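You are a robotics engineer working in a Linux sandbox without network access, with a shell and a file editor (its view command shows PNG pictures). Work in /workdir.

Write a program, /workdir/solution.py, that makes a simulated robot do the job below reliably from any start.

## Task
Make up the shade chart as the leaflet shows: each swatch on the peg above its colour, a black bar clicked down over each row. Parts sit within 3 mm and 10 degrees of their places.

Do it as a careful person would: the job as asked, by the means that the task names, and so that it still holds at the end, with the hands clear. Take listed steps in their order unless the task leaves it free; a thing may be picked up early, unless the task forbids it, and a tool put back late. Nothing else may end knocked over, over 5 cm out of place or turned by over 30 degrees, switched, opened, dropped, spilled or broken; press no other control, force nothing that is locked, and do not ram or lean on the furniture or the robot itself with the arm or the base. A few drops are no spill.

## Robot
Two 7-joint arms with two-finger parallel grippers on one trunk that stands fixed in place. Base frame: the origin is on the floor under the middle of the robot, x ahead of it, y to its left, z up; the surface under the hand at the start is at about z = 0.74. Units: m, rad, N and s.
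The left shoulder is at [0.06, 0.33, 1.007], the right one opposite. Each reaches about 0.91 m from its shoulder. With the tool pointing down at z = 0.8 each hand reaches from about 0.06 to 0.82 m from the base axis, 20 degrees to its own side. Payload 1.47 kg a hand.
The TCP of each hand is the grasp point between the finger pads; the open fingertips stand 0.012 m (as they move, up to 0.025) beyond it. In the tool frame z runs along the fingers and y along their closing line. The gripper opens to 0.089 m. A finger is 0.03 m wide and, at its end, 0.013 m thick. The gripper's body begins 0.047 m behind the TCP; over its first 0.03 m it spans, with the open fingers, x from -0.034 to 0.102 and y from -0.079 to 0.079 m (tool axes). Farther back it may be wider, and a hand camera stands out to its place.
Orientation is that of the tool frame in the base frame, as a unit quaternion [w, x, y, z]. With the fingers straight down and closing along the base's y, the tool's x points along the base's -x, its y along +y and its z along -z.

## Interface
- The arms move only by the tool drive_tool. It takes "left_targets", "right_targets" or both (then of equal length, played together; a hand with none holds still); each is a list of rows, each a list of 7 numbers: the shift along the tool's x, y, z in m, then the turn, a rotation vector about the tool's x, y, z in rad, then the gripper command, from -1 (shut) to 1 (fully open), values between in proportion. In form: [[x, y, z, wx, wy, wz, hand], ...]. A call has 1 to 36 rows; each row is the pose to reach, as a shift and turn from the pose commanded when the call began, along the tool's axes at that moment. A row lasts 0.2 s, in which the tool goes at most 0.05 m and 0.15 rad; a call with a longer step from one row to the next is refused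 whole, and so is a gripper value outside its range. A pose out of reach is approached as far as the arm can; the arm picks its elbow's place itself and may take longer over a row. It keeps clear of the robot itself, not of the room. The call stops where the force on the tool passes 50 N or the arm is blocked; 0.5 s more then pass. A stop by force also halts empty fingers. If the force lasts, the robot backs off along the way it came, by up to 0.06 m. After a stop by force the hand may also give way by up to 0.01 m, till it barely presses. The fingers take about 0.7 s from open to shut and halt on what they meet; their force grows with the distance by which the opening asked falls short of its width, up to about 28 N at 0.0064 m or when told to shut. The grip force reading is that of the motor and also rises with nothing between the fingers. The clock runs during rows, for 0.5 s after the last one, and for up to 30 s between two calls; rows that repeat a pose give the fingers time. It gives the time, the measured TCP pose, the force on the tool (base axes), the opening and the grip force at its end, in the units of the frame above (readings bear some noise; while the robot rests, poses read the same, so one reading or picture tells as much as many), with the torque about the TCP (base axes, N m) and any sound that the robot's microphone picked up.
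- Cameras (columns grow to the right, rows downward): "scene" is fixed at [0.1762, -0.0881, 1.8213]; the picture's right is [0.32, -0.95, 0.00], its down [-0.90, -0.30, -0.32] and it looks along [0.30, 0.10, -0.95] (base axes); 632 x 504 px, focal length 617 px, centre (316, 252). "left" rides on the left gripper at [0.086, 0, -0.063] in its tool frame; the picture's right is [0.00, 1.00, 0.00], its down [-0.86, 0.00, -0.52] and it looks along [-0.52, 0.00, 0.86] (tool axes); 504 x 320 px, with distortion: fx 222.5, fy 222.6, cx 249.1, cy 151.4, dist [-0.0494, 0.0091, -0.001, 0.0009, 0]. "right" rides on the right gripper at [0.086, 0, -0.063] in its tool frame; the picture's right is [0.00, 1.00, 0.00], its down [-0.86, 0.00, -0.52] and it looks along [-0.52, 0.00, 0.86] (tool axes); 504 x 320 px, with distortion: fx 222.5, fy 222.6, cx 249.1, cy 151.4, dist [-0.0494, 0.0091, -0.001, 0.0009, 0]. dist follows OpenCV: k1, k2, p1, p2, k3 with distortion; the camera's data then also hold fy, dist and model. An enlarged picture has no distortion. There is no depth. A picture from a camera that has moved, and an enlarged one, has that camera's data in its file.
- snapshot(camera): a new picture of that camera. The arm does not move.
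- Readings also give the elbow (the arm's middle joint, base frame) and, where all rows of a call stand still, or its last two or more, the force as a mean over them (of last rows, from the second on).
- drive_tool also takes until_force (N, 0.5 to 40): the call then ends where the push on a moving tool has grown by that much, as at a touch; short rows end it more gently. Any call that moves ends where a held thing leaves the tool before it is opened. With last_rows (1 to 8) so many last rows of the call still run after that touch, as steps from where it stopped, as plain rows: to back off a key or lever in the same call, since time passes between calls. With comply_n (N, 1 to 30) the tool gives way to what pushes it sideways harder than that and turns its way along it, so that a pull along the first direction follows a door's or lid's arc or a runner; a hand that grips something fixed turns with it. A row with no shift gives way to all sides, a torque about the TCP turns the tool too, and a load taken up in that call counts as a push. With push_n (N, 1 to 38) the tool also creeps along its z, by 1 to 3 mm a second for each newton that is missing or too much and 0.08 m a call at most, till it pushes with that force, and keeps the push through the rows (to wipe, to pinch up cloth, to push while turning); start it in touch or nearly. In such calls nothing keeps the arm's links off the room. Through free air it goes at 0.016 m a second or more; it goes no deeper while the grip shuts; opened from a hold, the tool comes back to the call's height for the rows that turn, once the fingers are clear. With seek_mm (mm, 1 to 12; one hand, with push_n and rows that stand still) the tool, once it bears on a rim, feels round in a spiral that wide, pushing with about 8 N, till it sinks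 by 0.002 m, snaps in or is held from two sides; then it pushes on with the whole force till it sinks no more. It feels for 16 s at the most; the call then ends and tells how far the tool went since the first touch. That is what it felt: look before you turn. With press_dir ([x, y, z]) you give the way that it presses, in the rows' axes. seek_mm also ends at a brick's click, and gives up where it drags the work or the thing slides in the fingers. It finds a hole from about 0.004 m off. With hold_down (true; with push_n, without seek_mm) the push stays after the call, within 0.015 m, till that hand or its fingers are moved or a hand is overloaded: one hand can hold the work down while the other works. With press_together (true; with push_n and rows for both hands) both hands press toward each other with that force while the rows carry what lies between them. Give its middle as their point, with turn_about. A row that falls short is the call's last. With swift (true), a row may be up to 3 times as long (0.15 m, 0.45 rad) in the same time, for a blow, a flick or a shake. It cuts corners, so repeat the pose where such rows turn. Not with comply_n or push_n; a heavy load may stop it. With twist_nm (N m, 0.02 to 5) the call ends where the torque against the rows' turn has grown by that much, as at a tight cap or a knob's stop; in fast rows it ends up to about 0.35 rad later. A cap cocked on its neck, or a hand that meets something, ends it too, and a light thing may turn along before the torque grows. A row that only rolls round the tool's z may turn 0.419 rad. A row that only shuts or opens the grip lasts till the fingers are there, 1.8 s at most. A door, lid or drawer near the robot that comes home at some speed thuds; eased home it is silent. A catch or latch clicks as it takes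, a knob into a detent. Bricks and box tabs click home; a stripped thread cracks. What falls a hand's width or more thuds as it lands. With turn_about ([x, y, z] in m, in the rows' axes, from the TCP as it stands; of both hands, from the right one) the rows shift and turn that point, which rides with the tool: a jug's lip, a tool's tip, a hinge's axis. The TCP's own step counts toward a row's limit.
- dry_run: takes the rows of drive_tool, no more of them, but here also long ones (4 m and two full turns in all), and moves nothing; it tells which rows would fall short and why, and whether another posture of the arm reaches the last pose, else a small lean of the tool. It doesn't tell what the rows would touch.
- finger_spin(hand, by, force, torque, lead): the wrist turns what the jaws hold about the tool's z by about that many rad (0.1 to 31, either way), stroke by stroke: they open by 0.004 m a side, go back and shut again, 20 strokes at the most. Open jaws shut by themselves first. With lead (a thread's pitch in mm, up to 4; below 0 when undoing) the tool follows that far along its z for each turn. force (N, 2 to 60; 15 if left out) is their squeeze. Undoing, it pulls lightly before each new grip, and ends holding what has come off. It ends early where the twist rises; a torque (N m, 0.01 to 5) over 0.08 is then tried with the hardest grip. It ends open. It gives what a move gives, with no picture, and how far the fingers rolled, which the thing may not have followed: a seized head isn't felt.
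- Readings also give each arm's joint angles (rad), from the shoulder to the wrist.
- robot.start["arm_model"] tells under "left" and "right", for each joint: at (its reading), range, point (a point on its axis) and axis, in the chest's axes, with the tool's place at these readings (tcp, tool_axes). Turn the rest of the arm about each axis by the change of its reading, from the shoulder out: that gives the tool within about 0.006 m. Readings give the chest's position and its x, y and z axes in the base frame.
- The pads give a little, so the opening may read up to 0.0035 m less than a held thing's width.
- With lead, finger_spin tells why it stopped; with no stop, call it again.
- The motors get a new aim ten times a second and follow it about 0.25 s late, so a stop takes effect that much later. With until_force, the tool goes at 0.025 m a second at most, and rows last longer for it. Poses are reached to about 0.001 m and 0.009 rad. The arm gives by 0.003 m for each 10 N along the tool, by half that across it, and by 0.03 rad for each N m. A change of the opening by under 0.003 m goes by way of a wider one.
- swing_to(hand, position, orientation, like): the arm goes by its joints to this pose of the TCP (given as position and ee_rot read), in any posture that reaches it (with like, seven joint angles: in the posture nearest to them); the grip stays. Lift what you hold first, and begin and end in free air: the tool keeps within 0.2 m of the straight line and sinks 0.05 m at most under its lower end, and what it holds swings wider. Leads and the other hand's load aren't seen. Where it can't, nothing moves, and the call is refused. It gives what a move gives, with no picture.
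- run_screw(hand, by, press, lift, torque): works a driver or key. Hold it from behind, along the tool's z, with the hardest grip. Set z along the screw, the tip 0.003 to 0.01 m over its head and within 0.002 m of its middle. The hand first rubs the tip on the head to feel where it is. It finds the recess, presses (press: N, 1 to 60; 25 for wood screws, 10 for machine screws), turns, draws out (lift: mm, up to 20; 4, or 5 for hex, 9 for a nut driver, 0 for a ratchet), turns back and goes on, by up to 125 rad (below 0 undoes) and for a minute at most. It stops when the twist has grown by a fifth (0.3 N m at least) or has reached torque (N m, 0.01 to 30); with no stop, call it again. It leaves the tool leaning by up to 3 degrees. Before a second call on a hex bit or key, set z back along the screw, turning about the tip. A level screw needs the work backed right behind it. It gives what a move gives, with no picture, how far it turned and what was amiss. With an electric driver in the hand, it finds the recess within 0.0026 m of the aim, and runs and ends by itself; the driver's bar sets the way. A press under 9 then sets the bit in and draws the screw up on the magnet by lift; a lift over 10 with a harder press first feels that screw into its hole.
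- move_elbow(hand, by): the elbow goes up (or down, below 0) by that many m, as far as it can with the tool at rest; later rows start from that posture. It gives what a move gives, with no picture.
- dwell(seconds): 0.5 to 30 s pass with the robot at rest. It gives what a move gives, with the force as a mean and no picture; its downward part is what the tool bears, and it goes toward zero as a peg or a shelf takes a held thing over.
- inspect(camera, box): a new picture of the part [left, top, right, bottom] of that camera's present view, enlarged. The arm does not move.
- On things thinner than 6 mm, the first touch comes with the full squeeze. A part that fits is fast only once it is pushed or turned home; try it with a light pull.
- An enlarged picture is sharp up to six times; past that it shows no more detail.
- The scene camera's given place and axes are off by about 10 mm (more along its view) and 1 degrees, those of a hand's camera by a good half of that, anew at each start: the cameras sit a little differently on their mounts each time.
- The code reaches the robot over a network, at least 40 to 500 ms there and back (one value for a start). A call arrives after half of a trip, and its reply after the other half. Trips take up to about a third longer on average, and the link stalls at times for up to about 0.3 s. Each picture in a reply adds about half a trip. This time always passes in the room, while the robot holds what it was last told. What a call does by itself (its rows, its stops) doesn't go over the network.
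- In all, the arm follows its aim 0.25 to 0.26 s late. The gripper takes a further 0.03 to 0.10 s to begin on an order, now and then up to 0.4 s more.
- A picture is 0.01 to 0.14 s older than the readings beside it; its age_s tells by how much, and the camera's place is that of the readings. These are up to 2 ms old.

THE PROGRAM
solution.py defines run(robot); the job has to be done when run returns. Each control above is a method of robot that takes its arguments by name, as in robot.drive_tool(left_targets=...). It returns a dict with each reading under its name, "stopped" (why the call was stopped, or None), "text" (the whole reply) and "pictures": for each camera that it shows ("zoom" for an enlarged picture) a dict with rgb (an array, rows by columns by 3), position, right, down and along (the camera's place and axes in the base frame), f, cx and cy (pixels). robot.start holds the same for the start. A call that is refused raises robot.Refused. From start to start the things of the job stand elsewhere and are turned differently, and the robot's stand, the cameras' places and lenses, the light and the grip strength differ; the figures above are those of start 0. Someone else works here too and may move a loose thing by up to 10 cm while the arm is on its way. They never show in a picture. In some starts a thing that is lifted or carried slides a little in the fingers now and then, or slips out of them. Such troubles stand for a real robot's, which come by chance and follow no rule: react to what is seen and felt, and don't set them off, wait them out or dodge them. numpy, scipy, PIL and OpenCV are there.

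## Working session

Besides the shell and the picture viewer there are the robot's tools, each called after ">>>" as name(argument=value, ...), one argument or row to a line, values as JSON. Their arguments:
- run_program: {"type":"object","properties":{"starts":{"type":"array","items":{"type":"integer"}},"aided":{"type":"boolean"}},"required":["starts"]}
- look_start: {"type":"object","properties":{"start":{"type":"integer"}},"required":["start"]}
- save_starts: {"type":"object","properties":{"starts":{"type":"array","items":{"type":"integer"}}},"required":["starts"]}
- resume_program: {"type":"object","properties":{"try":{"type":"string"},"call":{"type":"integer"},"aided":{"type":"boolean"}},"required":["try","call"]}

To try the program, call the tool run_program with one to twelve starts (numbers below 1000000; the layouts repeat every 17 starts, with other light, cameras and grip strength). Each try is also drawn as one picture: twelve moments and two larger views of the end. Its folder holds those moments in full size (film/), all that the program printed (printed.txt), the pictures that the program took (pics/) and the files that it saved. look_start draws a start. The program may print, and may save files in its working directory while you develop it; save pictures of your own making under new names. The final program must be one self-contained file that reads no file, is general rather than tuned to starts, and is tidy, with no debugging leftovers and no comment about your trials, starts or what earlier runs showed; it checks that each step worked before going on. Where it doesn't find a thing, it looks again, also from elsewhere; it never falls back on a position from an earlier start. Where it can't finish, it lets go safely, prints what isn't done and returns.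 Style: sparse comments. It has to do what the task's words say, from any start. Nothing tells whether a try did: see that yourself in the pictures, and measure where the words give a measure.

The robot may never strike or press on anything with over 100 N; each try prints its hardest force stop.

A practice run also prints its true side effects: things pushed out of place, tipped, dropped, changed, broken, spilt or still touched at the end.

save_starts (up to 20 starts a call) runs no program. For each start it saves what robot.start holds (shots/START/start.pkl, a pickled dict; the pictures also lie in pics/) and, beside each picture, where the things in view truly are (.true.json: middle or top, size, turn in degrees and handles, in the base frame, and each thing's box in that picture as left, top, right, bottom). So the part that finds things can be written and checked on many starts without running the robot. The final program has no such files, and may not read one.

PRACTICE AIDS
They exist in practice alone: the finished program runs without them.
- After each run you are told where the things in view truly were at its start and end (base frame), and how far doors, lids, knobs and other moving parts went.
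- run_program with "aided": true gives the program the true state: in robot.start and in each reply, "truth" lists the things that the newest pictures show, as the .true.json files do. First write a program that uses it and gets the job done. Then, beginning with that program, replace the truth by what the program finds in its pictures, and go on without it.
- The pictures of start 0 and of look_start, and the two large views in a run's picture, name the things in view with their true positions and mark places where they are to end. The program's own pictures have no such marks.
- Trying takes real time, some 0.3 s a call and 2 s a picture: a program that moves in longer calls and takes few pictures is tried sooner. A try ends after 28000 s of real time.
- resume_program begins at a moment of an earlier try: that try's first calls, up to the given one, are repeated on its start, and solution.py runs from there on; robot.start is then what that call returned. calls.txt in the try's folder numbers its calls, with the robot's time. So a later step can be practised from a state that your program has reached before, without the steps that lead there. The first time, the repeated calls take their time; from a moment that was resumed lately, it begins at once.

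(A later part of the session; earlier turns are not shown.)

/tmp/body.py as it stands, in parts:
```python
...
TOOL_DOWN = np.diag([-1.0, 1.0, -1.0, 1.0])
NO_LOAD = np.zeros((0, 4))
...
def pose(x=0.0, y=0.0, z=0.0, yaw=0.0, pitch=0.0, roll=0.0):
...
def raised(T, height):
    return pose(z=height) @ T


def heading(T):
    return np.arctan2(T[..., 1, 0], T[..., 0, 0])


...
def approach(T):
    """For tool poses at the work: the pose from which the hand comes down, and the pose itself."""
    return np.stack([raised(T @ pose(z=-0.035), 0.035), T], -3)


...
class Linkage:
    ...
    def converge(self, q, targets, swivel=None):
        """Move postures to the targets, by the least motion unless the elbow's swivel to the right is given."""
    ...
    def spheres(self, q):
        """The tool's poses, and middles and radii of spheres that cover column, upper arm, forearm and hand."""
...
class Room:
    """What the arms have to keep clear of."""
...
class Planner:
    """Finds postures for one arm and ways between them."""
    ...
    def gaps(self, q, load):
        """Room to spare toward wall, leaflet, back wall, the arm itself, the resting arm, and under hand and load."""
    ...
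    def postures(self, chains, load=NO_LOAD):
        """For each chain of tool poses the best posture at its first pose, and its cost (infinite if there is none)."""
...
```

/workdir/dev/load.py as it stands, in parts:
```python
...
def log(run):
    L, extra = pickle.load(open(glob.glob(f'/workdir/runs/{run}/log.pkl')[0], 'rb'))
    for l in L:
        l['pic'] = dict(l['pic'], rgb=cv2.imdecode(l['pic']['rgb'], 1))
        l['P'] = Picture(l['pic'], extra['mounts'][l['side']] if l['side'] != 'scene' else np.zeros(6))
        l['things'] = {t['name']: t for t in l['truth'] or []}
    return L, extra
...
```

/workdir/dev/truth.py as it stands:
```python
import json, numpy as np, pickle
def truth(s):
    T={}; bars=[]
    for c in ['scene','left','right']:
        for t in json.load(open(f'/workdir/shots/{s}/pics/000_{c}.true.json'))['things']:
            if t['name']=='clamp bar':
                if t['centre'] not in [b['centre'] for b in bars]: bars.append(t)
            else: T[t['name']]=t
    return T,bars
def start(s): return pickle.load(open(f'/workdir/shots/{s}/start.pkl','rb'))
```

```bash
cd /workdir; cat src/p9_job.py
```

```text
class Part:
    """A loose part: its seat in the board's frame, and where it lies (None while that is not known)."""

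    def __init__(self, name, seat):
        self.name, self.seat = name, seat
        self.T, self.done, self.touched, self.effort = None, False, False, 0
        self.attitude = pose()

    def in_seat(self, board, distance, angle):
        if self.T is None:
            return False
        seat, middle = board @ self.seat, self.points.mean(0)
        return norm(apply(self.T, middle) - apply(seat, middle)) < distance and difference(self.T, seat)[1] < angle


class Swatch(Part):
    model, points = staticmethod(swatch_model), SWATCH_POINTS
    bulk = np.array([(0, 0, 0.008, 0.008), (-0.045, 0, 0.008, 0.01)])
    # The ways onto the seat, and how deep the peg goes in.
    entries, entry_penalties = pose()[None], np.zeros(1)
    depth = PEG_TOP

    @staticmethod
    def grips(T):
        return Grips.on_tab() if T[2, 2] > 0 else Grips.from_behind(), Grips.anyhow(T)

    @staticmethod
    def match(picture, near):
        """The pose in a picture that should show the part near a pose, or None if it is not there."""
        T, quality = fit([picture], swatch_model, loose(near), (0.002, 0.002, 0.0005, 0.06, 0.01, 0.01), 0.002)
        return face_up([picture], T) if quality > 0.55 else None


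class Bar(Part):
    model, points = staticmethod(bar_model), BAR_POINTS
    bulk = grid(np.linspace(-0.11, 0.11, 5), [0], [0.007], [0.008])
    turns = grid((0, np.pi), (0, -0.12, 0.12, -0.2, 0.2, -0.26, 0.26, -0.32, 0.32))
    entries, entry_penalties = pose(yaw=turns[:, 0], roll=turns[:, 1]), 12 * abs(turns[:, 1])
    depth = POST_TOP - POST_SHOULDER

    @staticmethod
    def grips(T):
        return Grips.on_bar(),

    @staticmethod
    def match(picture, near):
        T, quality = fit_bar([picture], near, (0.002, 0.0015, 0.0015, 0.01, 0.012, 0.005))
        return T if quality > 0.55 else None


class Scene:
    """What is known of the table, and the looks that keep it up to date."""

    def __init__(self, robot):
        self.robot, self.random = robot, np.random.default_rng(0)
        pictures = [Picture(data) for data in robot.start['pictures'].values()]
        board = self.spot_board(pictures)
        # Until the hands' cameras have had a look, wall and leaflet are given a wide berth.
        wall, leaflet = min(find_wall(pictures, board), 0.5) - 0.02, find_leaflet(pictures, board) @ pose(-0.02)
        self.room = Room(wall, board, leaflet)
        self.arms = self.left, self.right = Arm(robot, 'left', self.room), Arm(robot, 'right', self.room)
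        self.left.other, self.right.other = self.right, self.left
        self.swatches = [Swatch(f'swatch {k + 1}', pose(*peg)) for k, peg in enumerate(PEGS)]
        self.bars = [Bar(f'bar {k + 1}', pose(x, 0, POST_SHOULDER, np.pi / 2)) for k, x in enumerate(ROWS)]
        self.parts = self.swatches + self.bars
        self.colours, self.table_points, self.leads = None, [], []

    @staticmethod
    def spot_board(pictures):
        ahead = pose(0.58, 0, TABLE + BOARD[2])
        guesses = [guess for picture in pictures for guess in board_guesses(picture, ahead, 0.35, np.pi)]
        return max(guesses, key=score)[0]

    def get_bearings(self):
        pictures = self.calibrate(self.right) + self.calibrate(self.left)
        self.colours = dot_colours(pictures[-5:], self.room.board)
        pictures += self.left.views(np.array([self.room.board[0, 3] + 0.06, 0.33, TABLE]), [0.32])
        self.room.leaflet = find_leaflet(pictures, self.room.board)
        self.room.wall = min(find_wall(pictures, self.room.board), 0.6) - 0.005

    def calibrate(self, arm):
        """Work out from several views of the board where it lies and how the hand's camera sits on its mount."""
        model = board_model()
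        for _ in range(4):
            pictures = arm.views(self.room.board[:3, 3], (0.30, 0.22, 0.26, 0.2, 0.24))
            either_way = self.room.board @ pose(yaw=[0, np.pi])
            first, _ = max((find_board(pictures[0], model, near, 0.16, 1.0) for near in either_way), key=score)
            level = pose(*first[:2, 3], TABLE + BOARD[2], heading(first))
            sightings = [Sighting(p, model, find_board(p, model, level, 0.03, 0.15)[0], 0.002) for p in pictures]

            def misses(x):
                for picture in pictures:
                    picture.remount(x[:6])
                return np.concatenate([s.misses(level @ pose(*x[6:])) for s in sightings])

            spread = [0.005] * 3 + [0.008] * 3 + [0.02, 0.02, 0.0005, 0.05]
            x = adjust(misses, np.zeros(10), spread, (30, 10, 4, 2, 1, 1, 1))
            misses(x)
            board = level @ pose(*x[6:])
            if min(s.agreement(board) for s in sightings) > 0.7:
                arm.mount, self.room.board = x[:6], board
                return pictures
            arm.park()
            self.room.board = self.spot_board([Picture(self.robot.snapshot(camera='scene')['pictures']['scene'])])
        raise Trouble('the board was not found')

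    def follow_board(self, picture):
        """The board is loose, so its place is measured anew whenever it matters; tell whether it was seen."""
        model = board_model(*([k for k, part in enumerate(parts) if part.done] for parts in (self.swatches, self.bars)))
        before, doubt = self.room.board, (0.003, 0.003, 0.015)
        board, quality = fit([picture], model, lying(before), doubt, 0.003)
        if quality < 0.8:
            T, _ = find_board(picture, model, before, 0.13, 0.7)
            moved, better = fit([picture], model, lying(pose(*T[:2, 3], before[2, 3], heading(T))), doubt, 0.003)
            if better > quality + 0.08:
                board, quality = moved, better
        if quality > 0.42:
            self.room.board = board
        return quality > 0.42

    def look_at_board(self, arm):
        for k in range(3):
            picture, = arm.views(self.room.board[:3, 3] + self.jitter(0.02 * k), [0.26 + 0.03 * k])
            if self.follow_board(picture):
                return
        raise Trouble('the board was not found')

    def board_stays(self, arm, part):
        """A look at the board from where the hand is; tell whether it still lies where it did."""
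        before, picture = self.room.board, arm.look()
        picture.hide(apply(part.T if arm.held is None else arm.T @ arm.held, part.points))
        if self.follow_board(picture) and difference(before, self.room.board)[0] < 0.008:
            return True
        self.room.board = before
        self.look_at_board(arm)
        return False

    def jitter(self, size):
        return self.random.uniform(-size, size, 3) * (1, 1, 0)

    def nearer_arm(self, point):
        return self.left if point[1] > self.room.board[1, 3] - 0.05 else self.right

    def may_lie_at(self, T):
        """Whether a loose part could be there: not in the robot, the leaflet or the board, and not a seated one."""
        if T[0, 3] < 0.16 or self.room.upright_gaps(T[None, None, :3, 3], 0).min() < 0:
            return False
        if T[2, 3] < TABLE + BOARD[2] / 2 and self.room.off_board(T[:3, 3]) < 0.005:
            return False
        place = apply(inv(self.room.board), T[:3, 3])[:2]
        return not any(part.done and norm(part.seat[:2, 3] - place) < 0.008 for part in self.parts)

    def may_lie_flat_at(self, T):
        return self.may_lie_at(T) and (T[2, 3] < TABLE + BOARD[2] / 2 or self.room.off_board(T[:3, 3]) < 0.012)

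    def on_board(self, T, points):
        return self.room.off_board(apply(T, points)).min() < -0.004

    def swatch_lookouts(self):
        """Places to look at: where something was lost, beside the board, and then all round."""
        x, y = self.room.board[:2, 3]
        near, far = y + 0.21, self.room.wall - 0.13
        xs = x + np.array([-0.11, 0.05, 0.21])
        beside = [*grid(xs, [near]), *grid(xs[::-1], [far])]
        around = grid(x + np.array([-0.16, -0.02, 0.12, 0.26]), np.arange(y - 0.22, far + 0.1, 0.15))
        around = sorted(around, key=lambda at: norm(at - (self.leads + [(x, near)])[0]))
        return [np.array([*at, TABLE]) + self.jitter(0.015) for at in self.leads + beside + around]

    def survey_swatches(self):
        """Find all loose swatches and tell them apart by matching their colours to the dots."""
        wanted = [k for k, swatch in enumerate(self.swatches) if not swatch.done]
        found, matches = [], {}
        for centre in self.swatch_lookouts():
            try:
                picture, = self.nearer_arm(centre).views(centre, [0.28], 0.095)
            except NoWay:
                continue
            for level in (0, BOARD[2]):
                found += find_swatches(picture, centre + (0, 0, level), 0.17, self.may_lie_flat_at)
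            found = distinct(found, same_tab)
            if found:
                poses, qualities, colours = zip(*found)
                costs = colour_costs(colours, self.colours[wanted])
                pairs = zip(*linear_sum_assignment(costs - 0.3 * np.array(qualities)[:, None]))
                matches = {wanted[j]: poses[i] for i, j in pairs if costs[i, j] < 0.3}
            if len(matches) == len(wanted):
                break
        for k in wanted:
            self.swatches[k].T = matches.get(k)
        self.table_points += [apply(T, SWATCH_POINTS) for T in matches.values()]

    def survey_bars(self):
        """The bars are all alike; one that has fallen on the board is taken first, else the least crowded."""
        wanted = [bar for bar in self.bars if not bar.done]
        x, y = self.room.board[:2, 3]
        found = []
        for at in self.leads + [(x, y - 0.26), (x - 0.1, y - 0.36), (x + 0.1, y - 0.36), (x, y), (x, y + 0.26)]:
            centre = np.array([*at, TABLE]) + self.jitter(0.015)
            with contextlib.suppress(NoWay):
                pictures = self.nearer_arm(centre).views(centre, [0.33] * 4, 0.17)
                for picture, seat in itertools.product(pictures, [bar.seat for bar in self.bars if bar.done]):
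                    picture.hide(apply(self.room.board @ seat, BAR_POINTS))
                found = distinct(found + find_bars(pictures, centre, 0.26, self.may_lie_at), in_line)
            if len(found) >= len(wanted):
                break
        for bar, finding in itertools.zip_longest(wanted, found[:len(wanted)]):
            bar.T = finding and finding[0]
        grips = Grips.on_bar()

        def hindrance(bar):
            crowded, _ = crowding(bar.T @ grips.poses, grips.widths, self.room, self.obstacles(bar))
            return not self.on_board(bar.T, bar.points), (crowded + grips.penalties).min()

        for bar, T in zip(wanted, [bar.T for bar in sorted(wanted[:len(found)], key=hindrance)]):
            bar.T = T

    def review(self):
        """Check place and colour of the seated swatches that no bar holds yet."""
        self.look_at_board(self.left)
        colours = {}
        for row, bar in zip(np.arange(len(PEGS)).reshape(len(ROWS), -1), self.bars):
            seated = [k for k in row if self.swatches[k].done and not bar.done]
            if not seated:
                continue
            seats = self.room.board @ pose(*PEGS[seated].T)
            picture = self.left.look(np.vstack(apply(seats, SWATCH_POINTS)))
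            for other in self.bars:
                if other.T is not None:
                    picture.hide(apply(other.T, BAR_POINTS))
            for k, seat in zip(seated, seats):
                swatch, colour = self.swatches[k], tuft_colour(picture, seat)
                swatch.T = swatch.match(picture, seat)
                swatch.done = swatch.in_seat(self.room.board, 0.003, 0.16)
                if swatch.done and np.isfinite(colour).all():
                    colours[k] = colour
        if colours:
            order = np.array(list(colours))
            _, best = linear_sum_assignment(colour_costs(list(colours.values()), self.colours[order]))
            for k in order[order != order[best]]:
                self.swatches[k].T, self.swatches[k].done = None, False

    def survey(self, part):
        if isinstance(part, Bar):
            self.look_at_board(self.right)
            self.survey_bars()
            self.review()
        else:
            self.review()
            self.survey_swatches()
        if part.T is None:
            raise Lost('it was not found')

    def examine(self, swatch):
        """A swatch that has fallen may lie in any attitude, so it is looked at from three sides."""
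        middle = apply(swatch.T, swatch.points.mean(0))
        pictures = self.nearer_arm(middle).views(middle, [0.18] * 3, 0.045)
        T, quality = fit(pictures, swatch_model, loose(swatch.T), SWATCH_DOUBT, 0.003)
        if quality < 0.5:
            raise Lost('it is no longer where it was')
        doubt = (0.001, 0.001, 0.001, 0.02, 0.05, 0.05)
        swatch.T, _ = fit(pictures, swatch_model, loose(face_up(pictures, T)), doubt, 0.001)
        swatch.done = swatch.in_seat(self.room.board, 0.003, 0.12)

    @staticmethod
    def measure_hold(arm, part):
        """How the part sits between the fingers. One view tells little of depth, so that is varied last."""
        T, pivot = arm.T @ arm.held, arm.T @ pose(z=TIP - 0.005)
        points = apply(T, part.points)
        picture = arm.look(points[norm(points - apply(arm.T, CAMERA), axis=1) < 0.14])

        def shifted(x, y, yaw, pitch, z=0):
            return pivot @ pose(x, y, z, yaw, pitch) @ inv(pivot) @ T

        found, quality = fit([picture], part.model, shifted, (0.0015, 0.0004, 0.005, 0.04), 0.0015)
        if quality < 0.62:
            slid, better = fit([picture], part.model, shifted, (0.004, 0.0004, 0.005, 0.15, 0.0025), 0.002)
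            if better > quality + 0.12:
                found, quality = slid, better
        if quality < 0.4:
            raise Trouble('it has shifted in the fingers')
        arm.held = inv(arm.T) @ found

    def obstacles(self, part):
        board = self.room.board
        others = [apply(board @ p.seat if p.done else p.T, p.points) for p in self.parts
                  if p is not part and (p.done or p.T is not None)]
        return np.vstack([apply(board, BOARD_POINTS), *others])


class Job(Scene):
    PATIENCE = 36
    DETOUR = 6
    # The hand's attitude in which a swatch gripped from behind stands on its tuft, ready to topple face up.
    TOPPLING = pose(yaw=np.pi, pitch=-0.85) @ TOOL_DOWN

    def __init__(self, robot):
        super().__init__(robot)
        self.tried = []

    def carry_out(self):
        self.get_bearings()
        while wanted := next((part for part in self.parts if not part.done), None):
            if wanted.effort > self.PATIENCE:
                raise Trouble(f'{wanted.name} does not come to rest in its place')
            self.advance(wanted)

    def advance(self, wanted):
        """One step toward seating the part; anything else that lies on the board is cleared away first."""
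        others = [p for p in self.parts if p is not wanted and not p.done and p.T is not None]
        part = next((p for p in others if self.on_board(p.T, p.points)), wanted)
        wanted.effort += 1
        try:
            if part.T is None:
                self.survey(part)
            else:
                self.handle(part, part is wanted)
        except Trouble as trouble:
            self.let_go(part)
            part.T, part.touched = None, True
            wanted.effort += 2
            if wanted.effort > self.PATIENCE:
                raise Trouble(f'{part.name}: {trouble}') from trouble
        if part.done:
            self.leads = []

    def handle(self, part, to_seat):
        self.leads = [part.T[:2, 3]]
        if isinstance(part, Swatch) and (part.touched or not np.allclose(part.T[2], (0, 0, 1, TABLE))):
            self.examine(part)
        if not part.done:
            arm, use = self.pick_up(part, to_seat)
            if to_seat and use == 'seat' and np.isfinite(self.seating_costs(arm, part, arm.held[None])[0]):
                self.put_on(arm, part)
            else:
                place = self.set_down(arm, part)
                part.T = place if use == 'seat' else None

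    def seating_costs(self, arm, part, holds):
        """How hard it is for the arm to reach the seat with the part held in each of these ways."""
        targets = self.room.board @ part.seat @ part.entries @ inv(holds)[:, None]
        costs = arm.postures(approach(targets.reshape(-1, 4, 4)))[1]
        return (costs.reshape(len(holds), -1) + part.entry_penalties).min(1)

    def grip_penalties(self, arm, part, grips):
        """What speaks against each grip wherever the part lies, with the cost of what has to follow."""
        if grips.use == 'seat':
            return grips.penalties + np.minimum(self.seating_costs(arm, part, inv(grips.poses)), self.DETOUR)
        return grips.penalties + (self.DETOUR + 1) * (grips.use == 'shift')

    def choose_grip(self, part, to_seat):
        """The arm and the kind of grip that are best for the part, with the penalty and the play of each such grip."""
        options = []
        for grips in part.grips(part.T):
            tools = part.T @ grips.poses
            crowded, plays = crowding(tools, grips.widths, self.room, self.obstacles(part))
            for earlier in self.tried:
                crowded += 2 * (abs((tools - earlier) / (0.4, 0.4, 0.4, 0.012)).max((1, 2)) < 1)
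            for arm in self.arms:
                penalties = crowded + (self.grip_penalties(arm, part, grips) if to_seat else grips.penalties)
                costs = penalties + arm.postures(approach(tools))[1] + 0.3 * arm.parked
                options.append(((arm, grips, penalties, plays), -costs.min(), tools[costs.argmin()]))
        choice, _, tool = max(options, key=score)
        self.tried.append(tool)
        return choice

    def pick_up(self, part, to_seat):
        arm, grips, penalties, plays = self.choose_grip(part, to_seat)
        arm.take_turn()
        k = arm.go(approach(part.T @ grips.poses), penalties)
        T = part.match(arm.look(apply(part.T, part.points)), part.T)
        if T is None or difference(T, part.T)[1] > 0.5:
            raise Lost('it no longer lies as it did')
        part.T, part.touched = T, True
        arm.grip(grips.widths[k] + plays[k])
        if arm.descend(T @ grips.poses[k], (0.02, 0.008, 0.003, 0), 3) > 0.004:
            raise Trouble('something is in the way of the fingers')
        if arm.force[2] > 2:
            arm.slide(raised(arm.T, 0.001))
        arm.grip(0)
        if arm.opening < 0.008 or grips.use != 'shift' and abs(arm.opening - grips.widths[k]) > 0.002:
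            raise Lost(f'the fingers closed to {arm.opening:.3f} m')
        # The fingers centre and align what they grip; only its place along the pads varies.
        arm.held, arm.bulk = inv(grips.poses[k]), part.bulk
        arm.held[[0, 2], 3] = (inv(arm.T) @ T)[[0, 2], 3]
        attitudes = {'seat': pose(), 'turn': self.TOPPLING @ arm.held, 'shift': pose(yaw=-heading(T)) @ T}
        part.attitude = attitudes[grips.use]
        return arm, grips.use

    def hover_over_seat(self, arm, part):
        """Bring the part to just above its seat; give the tool pose that seats it."""
        for attempt in range(4):
            held = arm.held
            k = arm.go(approach(self.room.board @ part.seat @ part.entries @ inv(held)), part.entry_penalties)
            seat = part.seat @ part.entries[k]
            if self.board_stays(arm, part):
                arm.descend(self.room.board @ seat @ inv(held), [part.depth + 0.01], 3)
                steady = attempt > 0 or self.board_stays(arm, part)
                self.measure_hold(arm, part)
                if steady and difference(held, arm.held)[1] < 0.15:
                    return self.room.board @ seat @ inv(arm.held)
        raise Trouble('it cannot be lined up with its seat')

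    def put_on(self, arm, part):
        heights = part.depth * np.array([1.6, 1.3, 1.1, 0.8, 0.5, 0.2, -0.1])
        for x, y in ((-0.0004, 0), (-0.0016, 0), (0.001, 0), (-0.0004, 0.0008), (-0.0004, -0.0008)):
            arm.heard = ''
            target = self.hover_over_seat(arm, part)
            seat = self.room.board @ part.seat
            target = seat @ pose(x, y) @ inv(seat) @ target
            height = arm.descend(target, heights, 4)
            if 0.25 < height / part.depth < 0.93:
                # It is on the peg but binds a little.
                height = arm.descend(target, heights[heights < height], 8)
            if height < 0.6 * part.depth:
                break
            if 0.001 < height - part.depth < 0.004:
                # It met the peg early, so it hangs that much lower in the fingers.
                arm.held = inv(arm.T) @ raised(arm.T @ arm.held, part.depth - height)
        else:
            raise Trouble('it does not go onto its seat')
        arm.release(0.006)
        self.leads = [seat[:2, 3]]
        arm.take_turn()
        part.T = part.match(arm.look(apply(seat, part.points)), seat)
        if isinstance(part, Bar):
            self.click_down(arm, part)
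        else:
            part.done = part.in_seat(self.room.board, 0.0027, 0.14)

    def click_down(self, arm, bar):
        """Press on both ends with shut fingers, harder if no snap is heard."""
        yaw, lean = grid(np.linspace(0, 2 * np.pi, 12, endpoint=False), (0, 0.25, 0.5, 0.75, 0.95)).T
        steps = np.array([12, 5, 2, 0, -2, -3, -4, -4, -4, -4]) / 1000
        lies_well = bar.in_seat(self.room.board, 0.005, 0.03)
        bar.T = self.room.board @ bar.seat
        for force in (12, 22):
            arm.take_turn()
            self.board_stays(arm, bar)
            arm.grip(0)
            heights = []
            for end in (-0.08, 0.08):
                poses = self.room.board @ bar.seat @ hand_poses(end, 0, yaw, lean, BAR[2])
                target = poses[arm.go(approach(poses), lean + 0.3 * abs(np.sin(yaw)))]
                heights.append(arm.descend(target, steps, force))
                arm.rise()
            level, snapped = max(np.abs(heights)) < 0.0025, 'snap' in arm.heard
            if level and snapped:
                break
        if not (level and (snapped or lies_well)):
            raise Trouble('it does not click down')
        bar.done = True
        for other in self.bars:
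            other.T = None

    def ease(self, part, poses):
        """The cost of the best way onward for the part from each of these poses."""
        grips, costs = part.grips(poses[0])[0], []
        for arm in self.arms:
            penalties = self.grip_penalties(arm, part, grips)
            for k in np.argsort(penalties)[:6]:
                tools = poses @ grips.poses[k]
                crowded, _ = crowding(tools, np.full(len(tools), grips.widths[k]), self.room, self.obstacles(part))
                costs.append(penalties[k] + crowded + arm.postures(approach(tools))[1])
        return np.minimum(np.min(costs, 0), 2 * self.DETOUR)

    def free_places(self, part):
        """Level poses on the bare table, amid what was seen to lie on it, and what speaks against each."""
        x, y, _ = self.room.board[:3, 3] + self.jitter(0.015)
        turns = np.linspace(0, 2 * np.pi, 12, endpoint=False) + self.random.uniform(0, 0.5)
        places = pose(*grid(x + np.arange(-0.18, 0.22, 0.03), y + np.arange(0.17, 0.45, 0.03), [TABLE], turns).T)
        outcomes = places @ resting(pose() if part.attitude[2, 2] > 0 else TURNED_OVER, part.points)
        spines = apply(outcomes, part.bulk[:, :3])[..., :2]
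        space = KDTree(self.obstacles(part)[:, :2]).query(spines)[0].min(1)
        known = np.vstack([apply(self.room.board, box(*BOARD[:2], 0)), *self.table_points])
        sides = ConvexHull(known[:, :2]).equations
        inside = -(spines @ sides[:, :2].T + sides[:, 2]).max((1, 2))
        penalties = 100 * np.maximum(0.04 - space, 0) + 100 * np.maximum(0.03 - inside, 0)
        penalties += 2 * norm(places[:, :2, 3] - (0.58, y + 0.2), axis=1)
        best = np.argsort(penalties + self.random.uniform(0, 0.5, len(places)))[:200]
        return places[best], penalties[best] + self.ease(part, outcomes[best])

    def set_down(self, arm, part):
        """Stand the part in its attitude on a free spot of the table and let go; give its pose there."""
        places, penalties = self.free_places(part)
        places = places @ resting(part.attitude, part.points)
        place = places[arm.go(approach(places @ inv(arm.held)), penalties)]
        self.leads = [place[:2, 3]]
        arm.descend(place @ inv(arm.held), (0.02, 0.008, 0.003, 0, -0.002, -0.004), 2.5)
        arm.release(0.008)
        return place

    def let_go(self, part):
        """Free both hands without dropping anything."""
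        for arm in self.arms:
            with contextlib.suppress(Trouble):
                if arm.held is not None:
                    self.set_down(arm, part)
            with contextlib.suppress(Trouble):
                if arm.held is not None:
                    arm.descend(arm.T, -np.arange(0.03, arm.T[2, 3] - TABLE + 0.03, 0.03), 3)
            if arm.width == 0:
                self.leads = [arm.T[:2, 3]]
                arm.release(0.008)

    def withdraw(self):
        for arm in self.arms:
            with contextlib.suppress(Trouble):
                arm.park()


def run(robot):
    job = Job(robot)
    try:
        job.carry_out()
    except Trouble as trouble:
        missing = ', '.join(part.name for part in job.parts if not part.done)
        print(f'Stopped: {trouble}. Not done: {missing}.')
    job.withdraw()
```

```bash
cd /workdir; cat src/p0_head.py; cat dev/harness.py; cat dev/e0.py; cat dev/e11.py; cat dev/load.py
```

```text
"""Make up the shade chart: swatches onto their pegs row by row, then a bar clicked down over each row."""
import contextlib
import itertools

import cv2
import numpy as np
from scipy.ndimage import gaussian_filter1d
from scipy.optimize import linear_sum_assignment
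from scipy.spatial import ConvexHull, KDTree
from scipy.spatial.distance import cdist
from scipy.spatial.transform import Rotation

# Board frame: origin in the middle of the sheet, x up the page, y to its left.
ROWS = (0.104, 0.018, -0.068)
COLUMNS = (0.069, 0.023, -0.023, -0.069)
PEGS = np.array([(x, y, 0.0) for x in ROWS for y in COLUMNS])
DOTS = PEGS - (0.035, 0, 0)
LABELS = np.vstack([PEGS - (0.064, 0, 0), [(0.130, y, 0) for y in (0.055, 0.0, -0.055)]])
DOT = (0.0167, 0.0107)
SHEET = (0.145, 0.120)
BOARD = (0.149, 0.124, 0.014)
PEG_TOP, POST_Y, POST_SHOULDER, POST_TOP = 0.010, 0.106, 0.012, 0.0235
# Swatch frame: origin under the middle of the tab, the tuft along -x. Bar frame: under its middle, x along it.
TAB = (0.010, 0.008, 0.012)
SLOT = (0.005, 0.0025)
TUFT = ((-0.010, -0.0215, -0.0383, -0.0504, -0.0565), (0.0063, 0.0106, 0.0134, 0.0101, 0.0046),
        (0.005, 0.005, 0.0046, 0.0028, 0.0005))
BAR = (0.115, 0.007, 0.009)
HOLE = 0.0035
# Leaflet frame: origin in the middle of its foot, x to its back.
LEAFLET_WIDTH, LEAFLET_LENGTH, LEAFLET_LEAN = 0.42, 0.297, np.radians(60)
TABLE, WALL_GAP = 0.74, 0.025
# Tool frame.
FULL_OPEN, TIP, PAD, FINGER, FINGER_LINK = 0.089, 0.025, 0.015, 0.013, 0.055
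CAMERA, CAMERA_TILT = np.array([0.086, 0, -0.063]), 0.544
TOOL_DOWN = np.diag([-1.0, 1.0, -1.0, 1.0])
NO_LOAD = np.zeros((0, 4))
ANY, LIGHTER, DARKER = (0, 0, 0), (1 / 3,) * 3, (-1 / 3,) * 3

inv = np.linalg.inv
norm = np.linalg.norm


class Trouble(Exception):
    """A step did not work out; the caller may try it another way."""


class NoWay(Trouble):
    """The arm cannot get to where it is wanted."""


class Lost(Trouble):
    """A part is not where it was thought to be."""


def pose(x=0.0, y=0.0, z=0.0, yaw=0.0, pitch=0.0, roll=0.0):
    x, y, z, yaw, pitch, roll = np.broadcast_arrays(x, y, z, yaw, pitch, roll)
    T = np.zeros(x.shape + (4, 4))
    angles = np.stack([yaw, pitch, roll], -1).reshape(-1, 3)
    T[..., :3, :3] = Rotation.from_euler('ZYX', angles).as_matrix().reshape(x.shape + (3, 3))
    T[..., :, 3] = np.stack([x, y, z, np.ones(x.shape)], -1)
    return T


def apply(T, points):
    points = np.asarray(points, float)
    if points.ndim == 1:
        return T[..., :3, :3] @ points + T[..., :3, 3]
    return points @ np.swapaxes(T[..., :3, :3], -1, -2) + T[..., None, :3, 3]


def raised(T, height):
    return pose(z=height) @ T


def heading(T):
    return np.arctan2(T[..., 1, 0], T[..., 0, 0])


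def difference(A, B):
    """Distance and angle between two poses."""
    return norm(A[:3, 3] - B[:3, 3]), Rotation.from_matrix(A[:3, :3].T @ B[:3, :3]).magnitude()


def grid(*axes):
    return np.array(list(itertools.product(*axes)), float)


def score(finding):
    return finding[1]


import pickle, time as _time, sys as _sys, traceback as _tb
np.set_printoptions(precision=4, suppress=True, linewidth=250)
LOG = []; FITS = []; DBG = open('debug.txt', 'w', buffering=1); SPY = None
def dbg(*a): print(f'[{SPY.n if SPY else 0} p{len(LOG) - 1}]', *a, file=DBG)
def _stack(k=2, n=5):
    f = _sys._getframe(k); out = []
    while f and len(out) < n:
        if f.f_code.co_name not in ('<genexpr>', 'wrapped', '<lambda>', 'call'): out.append(f.f_code.co_name)
        f = f.f_back
    return out
class Spy:
    def __init__(self, robot):
        self.r, self.start, self.Refused, self.last, self.n = robot, robot.start, robot.Refused, robot.start, 0
        self.truth = robot.start.get('truth'); self.job = None; self.seen = set()
    def __getattr__(self, name):
        def call(**kw):
            try:
                reply = getattr(self.r, name)(**kw)
            except self.Refused as e:
                dbg('REFUSED', name, e, kw); raise
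            self.n += 1
            if reply.get('pictures'):
                self.truth = reply.get('truth')
                side = kw['camera']; arm = getattr(self.job, side, None); pic = list(reply['pictures'].values())[0]
                LOG.append(dict(n=self.n, side=side, stack=_stack(), pic=pic, truth=self.truth, T=getattr(arm, 'T', None), mount=getattr(arm, 'mount', None),
                                opening=getattr(arm, 'opening', None), board=self.job.room.board, held=getattr(arm, 'held', None), done=[p.done for p in self.job.swatches + self.job.bars]))
            else:
                self.last = reply
                notes = [l[:200] for l in reply['text'].split('\n') if not l.startswith(('left_', 'right_', 'chest', 'time', 'stops so far', 'hardest')) and 'changed by as much' not in l and 'joints allow a turn' not in l]
                if notes: dbg('NOTE', name, _stack()[1:4], notes, reply['stopped'] if reply['stopped'] and 'changed by' not in reply['stopped'] else '')
                if name == 'swing_to':
                    dq = abs(np.array(reply[kw['hand'] + '_joint angles']) - kw['like'])
                    if dq.max() > 0.35: dbg('POSTURE', np.round(kw['like'], 2), reply[kw['hand'] + '_joint angles'])
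            return reply
        return call
def _err(T, model):
    out = []
    for t in SPY.truth or []:
        c, a = np.array(t['centre']), np.radians(t['yaw'])
        if model is swatch_model and 'swatch' in t['name']: d = apply(inv(T), c) - (-0.023, 0, 0.006); y = a + np.pi / 2 - heading(T)
        elif model is bar_model and t['name'] == 'clamp bar': d = apply(inv(T), c) - (0, 0, 0.0045); y = (a - heading(T) + np.pi / 2) % np.pi - np.pi / 2
        elif model not in (swatch_model, bar_model) and t['name'] == 'shade board': d = (apply(inv(T), c)) * (1, 1, 0); y = a + np.pi / 2 - heading(T)
        else: continue
        out.append((norm(d), f"true {t['name'].split()[0]} d {np.round(d * 1000, 1)} yaw {np.degrees((y + np.pi) % (2 * np.pi) - np.pi):.1f} tilt {t['tilt']}"))
    return min(out)[1] if out else ''
_fit = fit
def fit(pictures, model, place, spread, gap):
    T, q = _fit(pictures, model, place, spread, gap)
    st = _stack(); T0 = place(*np.zeros(len(spread))); w = twist(inv(T0) @ T)
    FITS.append(dict(pics=[k for k, l in enumerate(LOG) if any(l['pic'] is p.data for p in pictures)], stack=st, T0=T0, T=T, q=q, spread=spread, gap=gap))
    if st[0] not in ('fit_swatch', 'find_board') and not (st[0] == 'fit_bar' and st[1] == 'find_bars' and q < 0.5):
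        dbg('  fit', '<'.join(st[:2]), f'q {q:.2f} shift', np.round(w[:3] * 1000, 1), np.round(np.degrees(w[3:]), 1), _err(T, model))
    return T, q
def _wrap(cls, name, before=None, after=None):
    f = getattr(cls, name)
    def wrapped(self, *a, **k):
        if before: dbg(before(self, *a, **k))
        try:
            r = f(self, *a, **k)
        except Trouble as e:
            if not getattr(e, 'told', 0):
                e.told = 1; dbg('TROUBLE in', name, type(e).__name__, e); TROUBLES.append(f'{SPY.n}:{name}:{e}')
            raise
        if after: dbg(after(self, r, *a, **k))
        return r
    setattr(cls, name, wrapped)
TROUBLES = []; USES = []
_wrap(Job, 'advance', lambda s, p: f'=== {p.name} effort {p.effort} t={SPY.last["time"]}', lambda s, r, p: f'--- done {p.done}')
_wrap(Job, 'handle', lambda s, p, to: f'handle {p.name} to_seat {to} at {p.T[:3, 3]} up {p.T[2, :3]}')
_wrap(Job, 'examine', None, lambda s, r, p: f'examined {p.name} at {p.T[:3, 3]} up {p.T[2, :3]} done {p.done} {_err(p.T, swatch_model)}')
_wrap(Job, 'choose_grip', None, lambda s, r, p, to: f'chose {r[0].side} {r[1].use} least penalty {r[2].min():.1f}')
_wrap(Job, 'calibrate', None, lambda s, r, a: f'cal {a.side} {a.mount} board {s.room.board[:3, 3]} {heading(s.room.board):.3f} {_err(s.room.board, None)}')
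_wrap(Job, 'get_bearings', None, lambda s, r: f'wall {s.room.wall:.3f} leaflet {s.room.leaflet[:3, 3]} {heading(s.room.leaflet):.2f}')
_wrap(Job, 'survey', lambda s, p: f'survey leads {s.leads}', lambda s, r, p: 'surveyed ' + ' '.join(f'{q.name}:{None if q.T is None else np.round(q.T[:3, 3], 3)}' for q in (s.swatches if p in s.swatches else s.bars) if not q.done))
_wrap(Job, 'pick_up', None, lambda s, r, p, to: (USES.append(p.name.split()[1] + r[1]) if r[1] != 'seat' else None) or f'picked {r[0].side} {r[1]} opening {r[0].opening} held {np.round(r[0].held[:3, 3] * 1000, 1)} lean {np.degrees(np.arccos(min(1, -r[0].T[2, 2]))):.0f} cam side {r[0].held[0, 0]:.1f}')
for _n in ('put_on', 'set_down', 'review', 'let_go', 'click_down', 'hover_over_seat'): _wrap(Job, _n, lambda s, *a, _n=_n: _n)
_wrap(Arm, 'descend', None, lambda s, r, T, h, f: f'  descend {_stack(3)[0]} to {r * 1000:.1f} F {s.force} off {np.round((s.T[:2, 3] - T[:2, 3]) * 1000, 1)} {s.heard}')
_Job = Job
class Job(_Job):
    def __init__(self, robot):
        SPY.job = self; super().__init__(robot)
_run = run
def run(robot):
    global SPY
    SPY = Spy(robot); t0 = _time.process_time()
    try:
        (experiment if 'experiment' in globals() else _run)(SPY)
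    except Exception:
        dbg(_tb.format_exc()); print(_tb.format_exc()[-700:])
    job = SPY.job
    print('t', SPY.last['time'], 'cpu', round(_time.process_time() - t0), 'calls', SPY.n, 'pics', len(LOG), 'effort', ' '.join(str(p.effort) for p in job.parts), *USES, [t[:50] for t in TROUBLES if 'forced' not in t][:6])
    for l in LOG: l['pic'] = dict(l['pic'], rgb=cv2.imencode('.jpg', l['pic']['rgb'], [cv2.IMWRITE_JPEG_QUALITY, 98, cv2.IMWRITE_JPEG_SAMPLING_FACTOR, cv2.IMWRITE_JPEG_SAMPLING_FACTOR_444])[1])
    pickle.dump((LOG, dict(room=vars(job.room), mounts={a.side: a.mount for a in job.arms}, fits=FITS)), open('log.pkl', 'wb'))

RND = np.random.default_rng(int(abs(_time.time()) * 1000) % 100000)
_swing, _descend, _pick = Arm.swing, Arm.descend, Job.pick_up
PLAN = dict(when=None, n=0)
def _drop(arm, why):
    PLAN['when'] = None; PLAN['n'] += 1; dbg('FORCED DROP', why, arm.T[:3, 3]); USES.append('D')
    arm.held = None; arm.grip(0.03); arm.grip(0); raise Lost('forced')
def swing(self, goal):
    if self.held is not None and PLAN['when'] == 'swing':
        _swing(self, self.q + RND.uniform(0.3, 0.95) * (goal - self.q)); _drop(self, 'swing')
    _swing(self, goal)
def descend(self, target, heights, force):
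    r = _descend(self, target, heights, force)
    if self.held is not None and PLAN['when'] == 'hover': _drop(self, 'hover')
    return r
def pick_up(self, part, to_seat):
    r = _pick(self, part, to_seat)
    p = (0.5 if isinstance(part, Bar) else 0.33) if part.effort <= 3 else 0.1
    PLAN['when'] = RND.choice(['swing', 'swing', 'swing', 'hover']) if RND.random() < p else None
    return r
Arm.swing, Arm.descend, Job.pick_up = swing, descend, pick_up
import glob, pickle, time, sys
for f in sorted(glob.glob('/workdir/src/p*.py')): exec(compile(open(f).read(), f, 'exec'))
from truth import truth, start
np.set_printoptions(precision=4, suppress=True, linewidth=200)
def show(a): return np.clip(np.nan_to_num(np.exp(a))-8,0,255).astype(np.uint8)
def write(im, name='a'): cv2.imwrite(f'/workdir/view/{name}.png', np.ascontiguousarray(im[..., ::-1]))
def tile(ims, cols):
    h=max(i.shape[0] for i in ims); w=max(i.shape[1] for i in ims)
    ims=[np.pad(i,((0,h-i.shape[0]),(0,w-i.shape[1]),(0,0))) for i in ims]; ims+= [0*ims[0]]*(-len(ims)%cols)
    return np.vstack([np.hstack(ims[k:k+cols]) for k in range(0,len(ims),cols)])
def line(im, pic, P, col=(255,0,0), closed=True):
    cv2.polylines(im,[(pic.project(np.array(P))*16).astype(np.int32)],closed,col,1,cv2.LINE_AA,4)
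def wrap(a): return (a+np.pi)%(2*np.pi)-np.pi
def true_board(t): return pose(*t['centre'][:2],0.754,np.radians(t['yaw']+90))
def true_swatch(t): return pose(*t['centre'][:2],t['centre'][2]-0.006,np.radians(t['yaw']+90))@pose(0.023)
def log(run):
    L, extra = pickle.load(open(glob.glob(f'/workdir/runs/{run}/log.pkl')[0], 'rb'))
    for l in L:
        l['pic'] = dict(l['pic'], rgb=cv2.imdecode(l['pic']['rgb'], 1))
        l['P'] = Picture(l['pic'], extra['mounts'][l['side']] if l['side'] != 'scene' else np.zeros(6))
        l['things'] = {t['name']: t for t in l['truth'] or []}
    return L, extra
def small(im, k): return cv2.resize(im, None, fx=k, fy=k, interpolation=cv2.INTER_AREA)
NAMES='black brown beige white red orange yellow pink purple blue green grey'.split()
def dots(im, P, shape, T, col=(255,0,0), k=1):
    for u in P.project(apply(T, shape[:, :3])): cv2.circle(im, tuple((((u+.5)*k-.5)*16).astype(int)), 16, col, -1, cv2.LINE_AA, 4)
def overlay(P, model, T, col=(255,0,0), im=None):
    im = P.data['rgb'].copy() if im is None else im
    dots(im, P, model(apply(inv(T), P.origin)), T, col); return im
def bar_error(T, bars):
    def err(b):
        c=apply(T,(0,0,BAR[2]/2)); a=np.radians(b['yaw']); d=c-b['centre']
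        return np.r_[1000*(d[0]*np.cos(a)+d[1]*np.sin(a)),1000*(-d[0]*np.sin(a)+d[1]*np.cos(a)),1000*d[2],np.degrees(wrap(2*(heading(T)-a))/2),abs(np.degrees(np.arcsin(T[2,0])))-b['tilt']]
    return min((err(b) for b in bars),key=norm)
def bright(P,g=0.6): return np.clip((P.data['rgb']/255)**g*255,0,255).astype(np.uint8)
def masked(l):
    P=l['P']; finger = np.vstack([grid((-PAD, PAD), (0, 0.013), [0]), grid((-PAD, PAD), (0, 0.022), [-0.055])])
    for side in (1,-1): P.hide(apply(l['T'], (finger + (0, l['opening'] / 2, fingertip(l['opening']))) * (1, side, 1)))
    return P
def label(im,t): cv2.putText(im,str(t),(4,14),0,0.5,(255,255,0),1,cv2.LINE_AA); return im
```

```bash
cd /workdir; grep -v "match<review\|follow_board\|fit examine" runs/026_start45/debug.txt | awk -F'[][ ]' '$2>=505 && $2<=560' | cut -c1-400; grep -n "^ *53[0-5]" runs/026_start45/calls.txt | cut -c1-300; grep -l "leant" runs/*/debug.txt; grep "leant" runs/*/debug.txt | cut -c1-300
```

```text
[505 p129] FORCED DROP swing [0.5174 0.1365 0.8318]
[506 p129] NOTE drive_tool ['drive', 'grip', '_drop'] ['heard: thud'] 
[507 p129] TROUBLE in hover_over_seat Lost forced
[507 p129] let_go
[508 p129] --- done False
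[508 p129] === swatch 9 effort 3 t=889.4
[508 p129] survey leads [array([0.5174, 0.1364])]
[508 p129] review
[525 p138] surveyed swatch 9:[0.511 0.135 0.74 ] swatch 10:[0.546 0.405 0.74 ] swatch 11:[0.815 0.141 0.74 ] swatch 12:[0.493 0.168 0.74 ]
[525 p138] --- done False
[525 p138] === swatch 9 effort 4 t=927.2
[525 p138] handle swatch 9 to_seat True at [0.5114 0.1346 0.74  ] up [0. 0. 1.]
[531 p141] examined swatch 9 at [0.5112 0.1344 0.7397] up [ 0.0192 -0.0163  0.9997] done False true purple d [-0.7  0.1  0.7] yaw -0.5 tilt 0
[531 p141] chose left seat least penalty 0.9
[533 p141] NOTE drive_tool ['drive', 'slide', 'rise'] ['the left forearm leant on something, up to 76 N', 'stopped in row 2 (left hand): the arm was blocked (forearm on something outside); the commanded pose is now the measured one'] stopped in row 2 (left hand): the arm was blocked (forearm on something outside); the commanded pose is now the measured one
[534 p141] NOTE swing_to ['swing', 'swing', 'travel'] ['the left forearm leant on something, up to 15 N'] 
[535 p142]   fit match<pick_up q 0.94 shift [-0.7 -0.3  0.1] [ 0.2  0.4 -0.1] true purple d [-0.   0.4  0.5] yaw -0.4 tilt 0
[540 p142]   descend descend to -0.1 F [ 0.3  0.1 -0.3] off [ 0.9 -0.1] heard: thud
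[541 p142] picked left seat opening 0.0158 held [ 1.6  0.  26.8] lean 1 cam side -1.0
[541 p142] put_on
[541 p142] hover_over_seat
[546 p143]   descend descend to 19.8 F [0.4 0.5 0.5] off [-0.3  1.8] 
[548 p145]   fit measure_hold<hover_over_seat q 0.92 shift [-2.1  0.2 -0. ] [ 0.  -0.8  0.2] true purple d [ 1.7 -0.5 -0.1] yaw -0.6 tilt 1
[555 p145]   descend descend to 0.5 F [-2.6 -1.   0.2] off [-0.1 -0.4] 
[560 p146]   fit match<put_on q 0.90 shift [ 0.4 -0.5  0.1] [0.  0.1 0.1] true purple d [0.9 0.4 0.3] yaw -0.7 tilt 0
[560 p146] --- done True
[560 p146] === swatch 10 effort 0 t=978.6
[560 p146] handle swatch 10 to_seat True at [0.546  0.4053 0.74  ] up [0. 0. 1.]
[560 p146] chose left seat least penalty 0.0
530:530 941.1 s swing_to
531:531 941.3 s inspect
532:532 944.7 s drive_tool
533:533 945.8 s drive_tool
534:534 949.2 s swing_to
535:535 949.2 s inspect
runs/010_start0/debug.txt
runs/017_start5/debug.txt
runs/022_start14/debug.txt
runs/026_start45/debug.txt
runs/010_start0/debug.txt:[184 p49] NOTE drive_tool ['slide', 'rise', 'go'] ["left joints allow a turn about the tool's z of: [2.967, -3.665]", 'the left forearm leant on something, up to 57 N', 'stopped in row 3 (left hand): the arm was blocked (forearm on something outside); the commanded pose is 
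runs/017_start5/debug.txt:[100 p28] NOTE drive_tool ['slide', 'descend', 'pick_up'] ['the left forearm leant on something, up to 30 N', 'stopped in row 3 (left hand): the arm was blocked (forearm on something outside); the commanded pose is now the measured one'] stopped in row 3 (left hand): the ar
runs/022_start14/debug.txt:[94 p29] NOTE swing_to ['swing', 'travel', 'go'] ['the left wrist leant on something, up to 13 N'] 
runs/022_start14/debug.txt:[96 p30] NOTE drive_tool ['grip', 'pick_up', 'handle'] ['the left wrist leant on something, up to 11 N'] 
runs/022_start14/debug.txt:[97 p30] NOTE drive_tool ['slide', 'descend', 'pick_up'] ['the left wrist leant on something, up to 7 N'] 
runs/022_start14/debug.txt:[103 p30] NOTE drive_tool ['slide', 'rise', 'go'] ['the left wrist leant on something, up to 7 N'] 
runs/022_start14/debug.txt:[104 p30] NOTE swing_to ['swing', 'travel', 'go'] ['the left wrist leant on something, up to 11 N'] 
runs/022_start14/debug.txt:[329 p89] NOTE swing_to ['swing', 'travel', 'go'] ['the left wrist leant on something, up to 30 N'] 
runs/022_start14/debug.txt:[331 p90] NOTE drive_tool ['slide', 'rise', 'go'] ['the left wrist leant on something, up to 37 N'] 
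runs/022_start14/debug.txt:[332 p90] NOTE drive_tool ['slide', 'rise', 'go'] ['the left wrist leant on something, up to 46 N', 'stopped in row 2 (left hand): the arm was blocked (hand on something outside); the commanded pose is now the measured one'] stopped in row 2 (left hand): the arm was blocke
runs/022_start14/debug.txt:[333 p90] NOTE swing_to ['swing', 'travel', 'go'] ['the left wrist leant on something, up to 7 N'] 
runs/022_start14/debug.txt:[369 p102] NOTE swing_to ['swing', 'travel', 'go'] ['the left wrist leant on something, up to 26 N'] 
runs/022_start14/debug.txt:[371 p103] NOTE swing_to ['swing', 'travel', 'go'] ['the left wrist leant on something, up to 24 N'] 
runs/022_start14/debug.txt:[408 p115] NOTE swing_to ['swing', 'travel', 'go'] ['the left wrist leant on something, up to 28 N'] 
runs/022_start14/debug.txt:[410 p116] NOTE swing_to ['swing', 'travel', 'go'] ['the left wrist leant on something, up to 28 N'] 
runs/026_start45/debug.txt:[533 p141] NOTE drive_tool ['drive', 'slide', 'rise'] ['the left forearm leant on something, up to 76 N', 'stopped in row 2 (left hand): the arm was blocked (forearm on something outside); the commanded pose is now the measured one'] stopped in row 2 (left hand): the arm w
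runs/026_start45/debug.txt:[534 p141] NOTE swing_to ['swing', 'swing', 'travel'] ['the left forearm leant on something, up to 15 N'] 
```

```bash
cd /workdir; export OPENBLAS_NUM_THREADS=1; cat > dev/x1.py <<'E'
from load import *
L,e=log('026_start45')
room=Room(**e['room']); print(room.wall, room.leaflet[:3,3], heading(room.leaflet))
for k in (139,140,141,142):
    T=L[k]['T']; print(k, L[k]['n'], L[k]['side'], L[k]['stack'], T[:3,3], 'z axis',T[:3,2],'x axis',T[:3,0])
st=start(11)
pl=Planner(st,'left',room); pr=Planner(st,'right',room); pl.other=pr; pr.other=pl
pr.rest=pr.postures((pose(0.36,-0.46,1.0)@TOOL_DOWN)[None,None])[0][0]
T=L[141]['T']
q,c=pl.postures(T[None,None]); print(q,c, pl.gaps(q,NO_LOAD)[1])
for t in (raised(T,0.02), approach(T)[0]):
    q2,g=pl.linkage.converge(q,t[None]); print(q2,g,pl.gaps(q2,NO_LOAD)[1])
    tool,m,r=pl.linkage.spheres(q2); print(np.c_[m[0,:11], room.wall-m[0,:11,1]-0.05])
print([ (t['name'],t['centre'],t.get('size')) for t in L[141]['truth'] if 'swatch' not in t['name']])
E
cd dev; python x1.py; sed -n 525,535p ../runs/026_start45/calls.txt; ls ../runs/026_start45
```

```text
0.4940000000000001 [ 0.8484 -0.1382  0.74  ] -0.043620423994937804
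139 527 left ['look', 'views', 'examine', 'handle', 'advance'] [0.5149 0.0964 0.8349] z axis [ 0.193   0.3357 -0.922 ] x axis [0.4599 0.7991 0.3872]
140 529 left ['look', 'views', 'examine', 'handle', 'advance'] [0.5317 0.1268 0.846 ] z axis [ 0.1003  0.1727 -0.9799] x axis [-0.4909 -0.848  -0.1997]
141 531 left ['look', 'views', 'examine', 'handle', 'advance'] [0.4849 0.2279 0.8042] z axis [ 0.3221 -0.5584 -0.7645] x axis [ 0.3839 -0.6611  0.6446]
142 535 left ['look', 'pick_up', 'pick_up', 'handle', 'advance'] [0.5099 0.1329 0.8371] z axis [-0.0206  0.0152 -0.9997] x axis [ 0.9969  0.0761 -0.0194]
[[ 1.2542  0.3267 -1.2074  2.5269  1.6313  0.8364 -2.3214]] [0.0188] [[0.0589 0.2934 0.5075 0.1152 0.4334 0.0492 0.0066]]
[[ 1.3522  0.2096 -1.2994  2.5378  1.5256  0.75   -2.2518]] [ True] [[0.0589 0.3034 0.5075 0.112  0.4579 0.0492 0.0266]]
[[0.0602 0.3303 0.8472 0.1137]
 [0.0602 0.3303 0.9272 0.1137]
 [0.0602 0.3303 1.0072 0.1137]
 [0.0668 0.3005 1.1505 0.1435]
 [0.0734 0.2708 1.2938 0.1732]
 [0.1307 0.3514 1.3079 0.0926]
 [0.127  0.2879 1.2949 0.1561]
 [0.2122 0.281  1.2044 0.163 ]
 [0.248  0.3056 1.0879 0.1384]
 [0.312  0.3188 1.0078 0.1252]
 [0.3727 0.3045 1.0438 0.1395]]
[[ 1.2004 -0.304  -1.1668  2.64    0.9268  0.3982 -1.8745]] [ True] [[-0.0608  0.3348  0.5188  0.0987  0.52    0.0492  0.0683]]
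[[ 0.0602  0.3303  0.8472  0.1137]
 [ 0.0602  0.3303  0.9272  0.1137]
 [ 0.0602  0.3303  1.0072  0.1137]
 [ 0.0443  0.3712  1.147   0.0728]
 [ 0.0284  0.4121  1.2868  0.0319]
 [ 0.0848  0.4928  1.2696 -0.0488]
 [ 0.0816  0.4304  1.2875  0.0136]
 [ 0.1714  0.3841  1.2147  0.0599]
 [ 0.2248  0.386   1.0996  0.058 ]
 [ 0.2951  0.3686  1.0251  0.0754]
 [ 0.3401  0.3339  1.0693  0.1101]]
[('shade board', [0.601, -0.105, 0.759], [0.248, 0.298, 0.038]), ('clamp bar', [0.549, -0.461, 0.744], [0.23, 0.014, 0.009]), ('clamp bar', [0.664, -0.314, 0.754], [0.23, 0.014, 0.009]), ('clamp bar', [0.528, -0.393, 0.744], [0.23, 0.014, 0.009])]
525 927.2 s inspect
526 932.8 s swing_to
527 932.8 s inspect
528 938.4 s swing_to
529 938.5 s inspect
530 941.1 s swing_to
531 941.3 s inspect
532 944.7 s drive_tool
533 945.8 s drive_tool
534 949.2 s swing_to
535 949.2 s inspect
calls.txt
debug.txt
film
film.png
log.pkl
pics
printed.txt
solution.py
```

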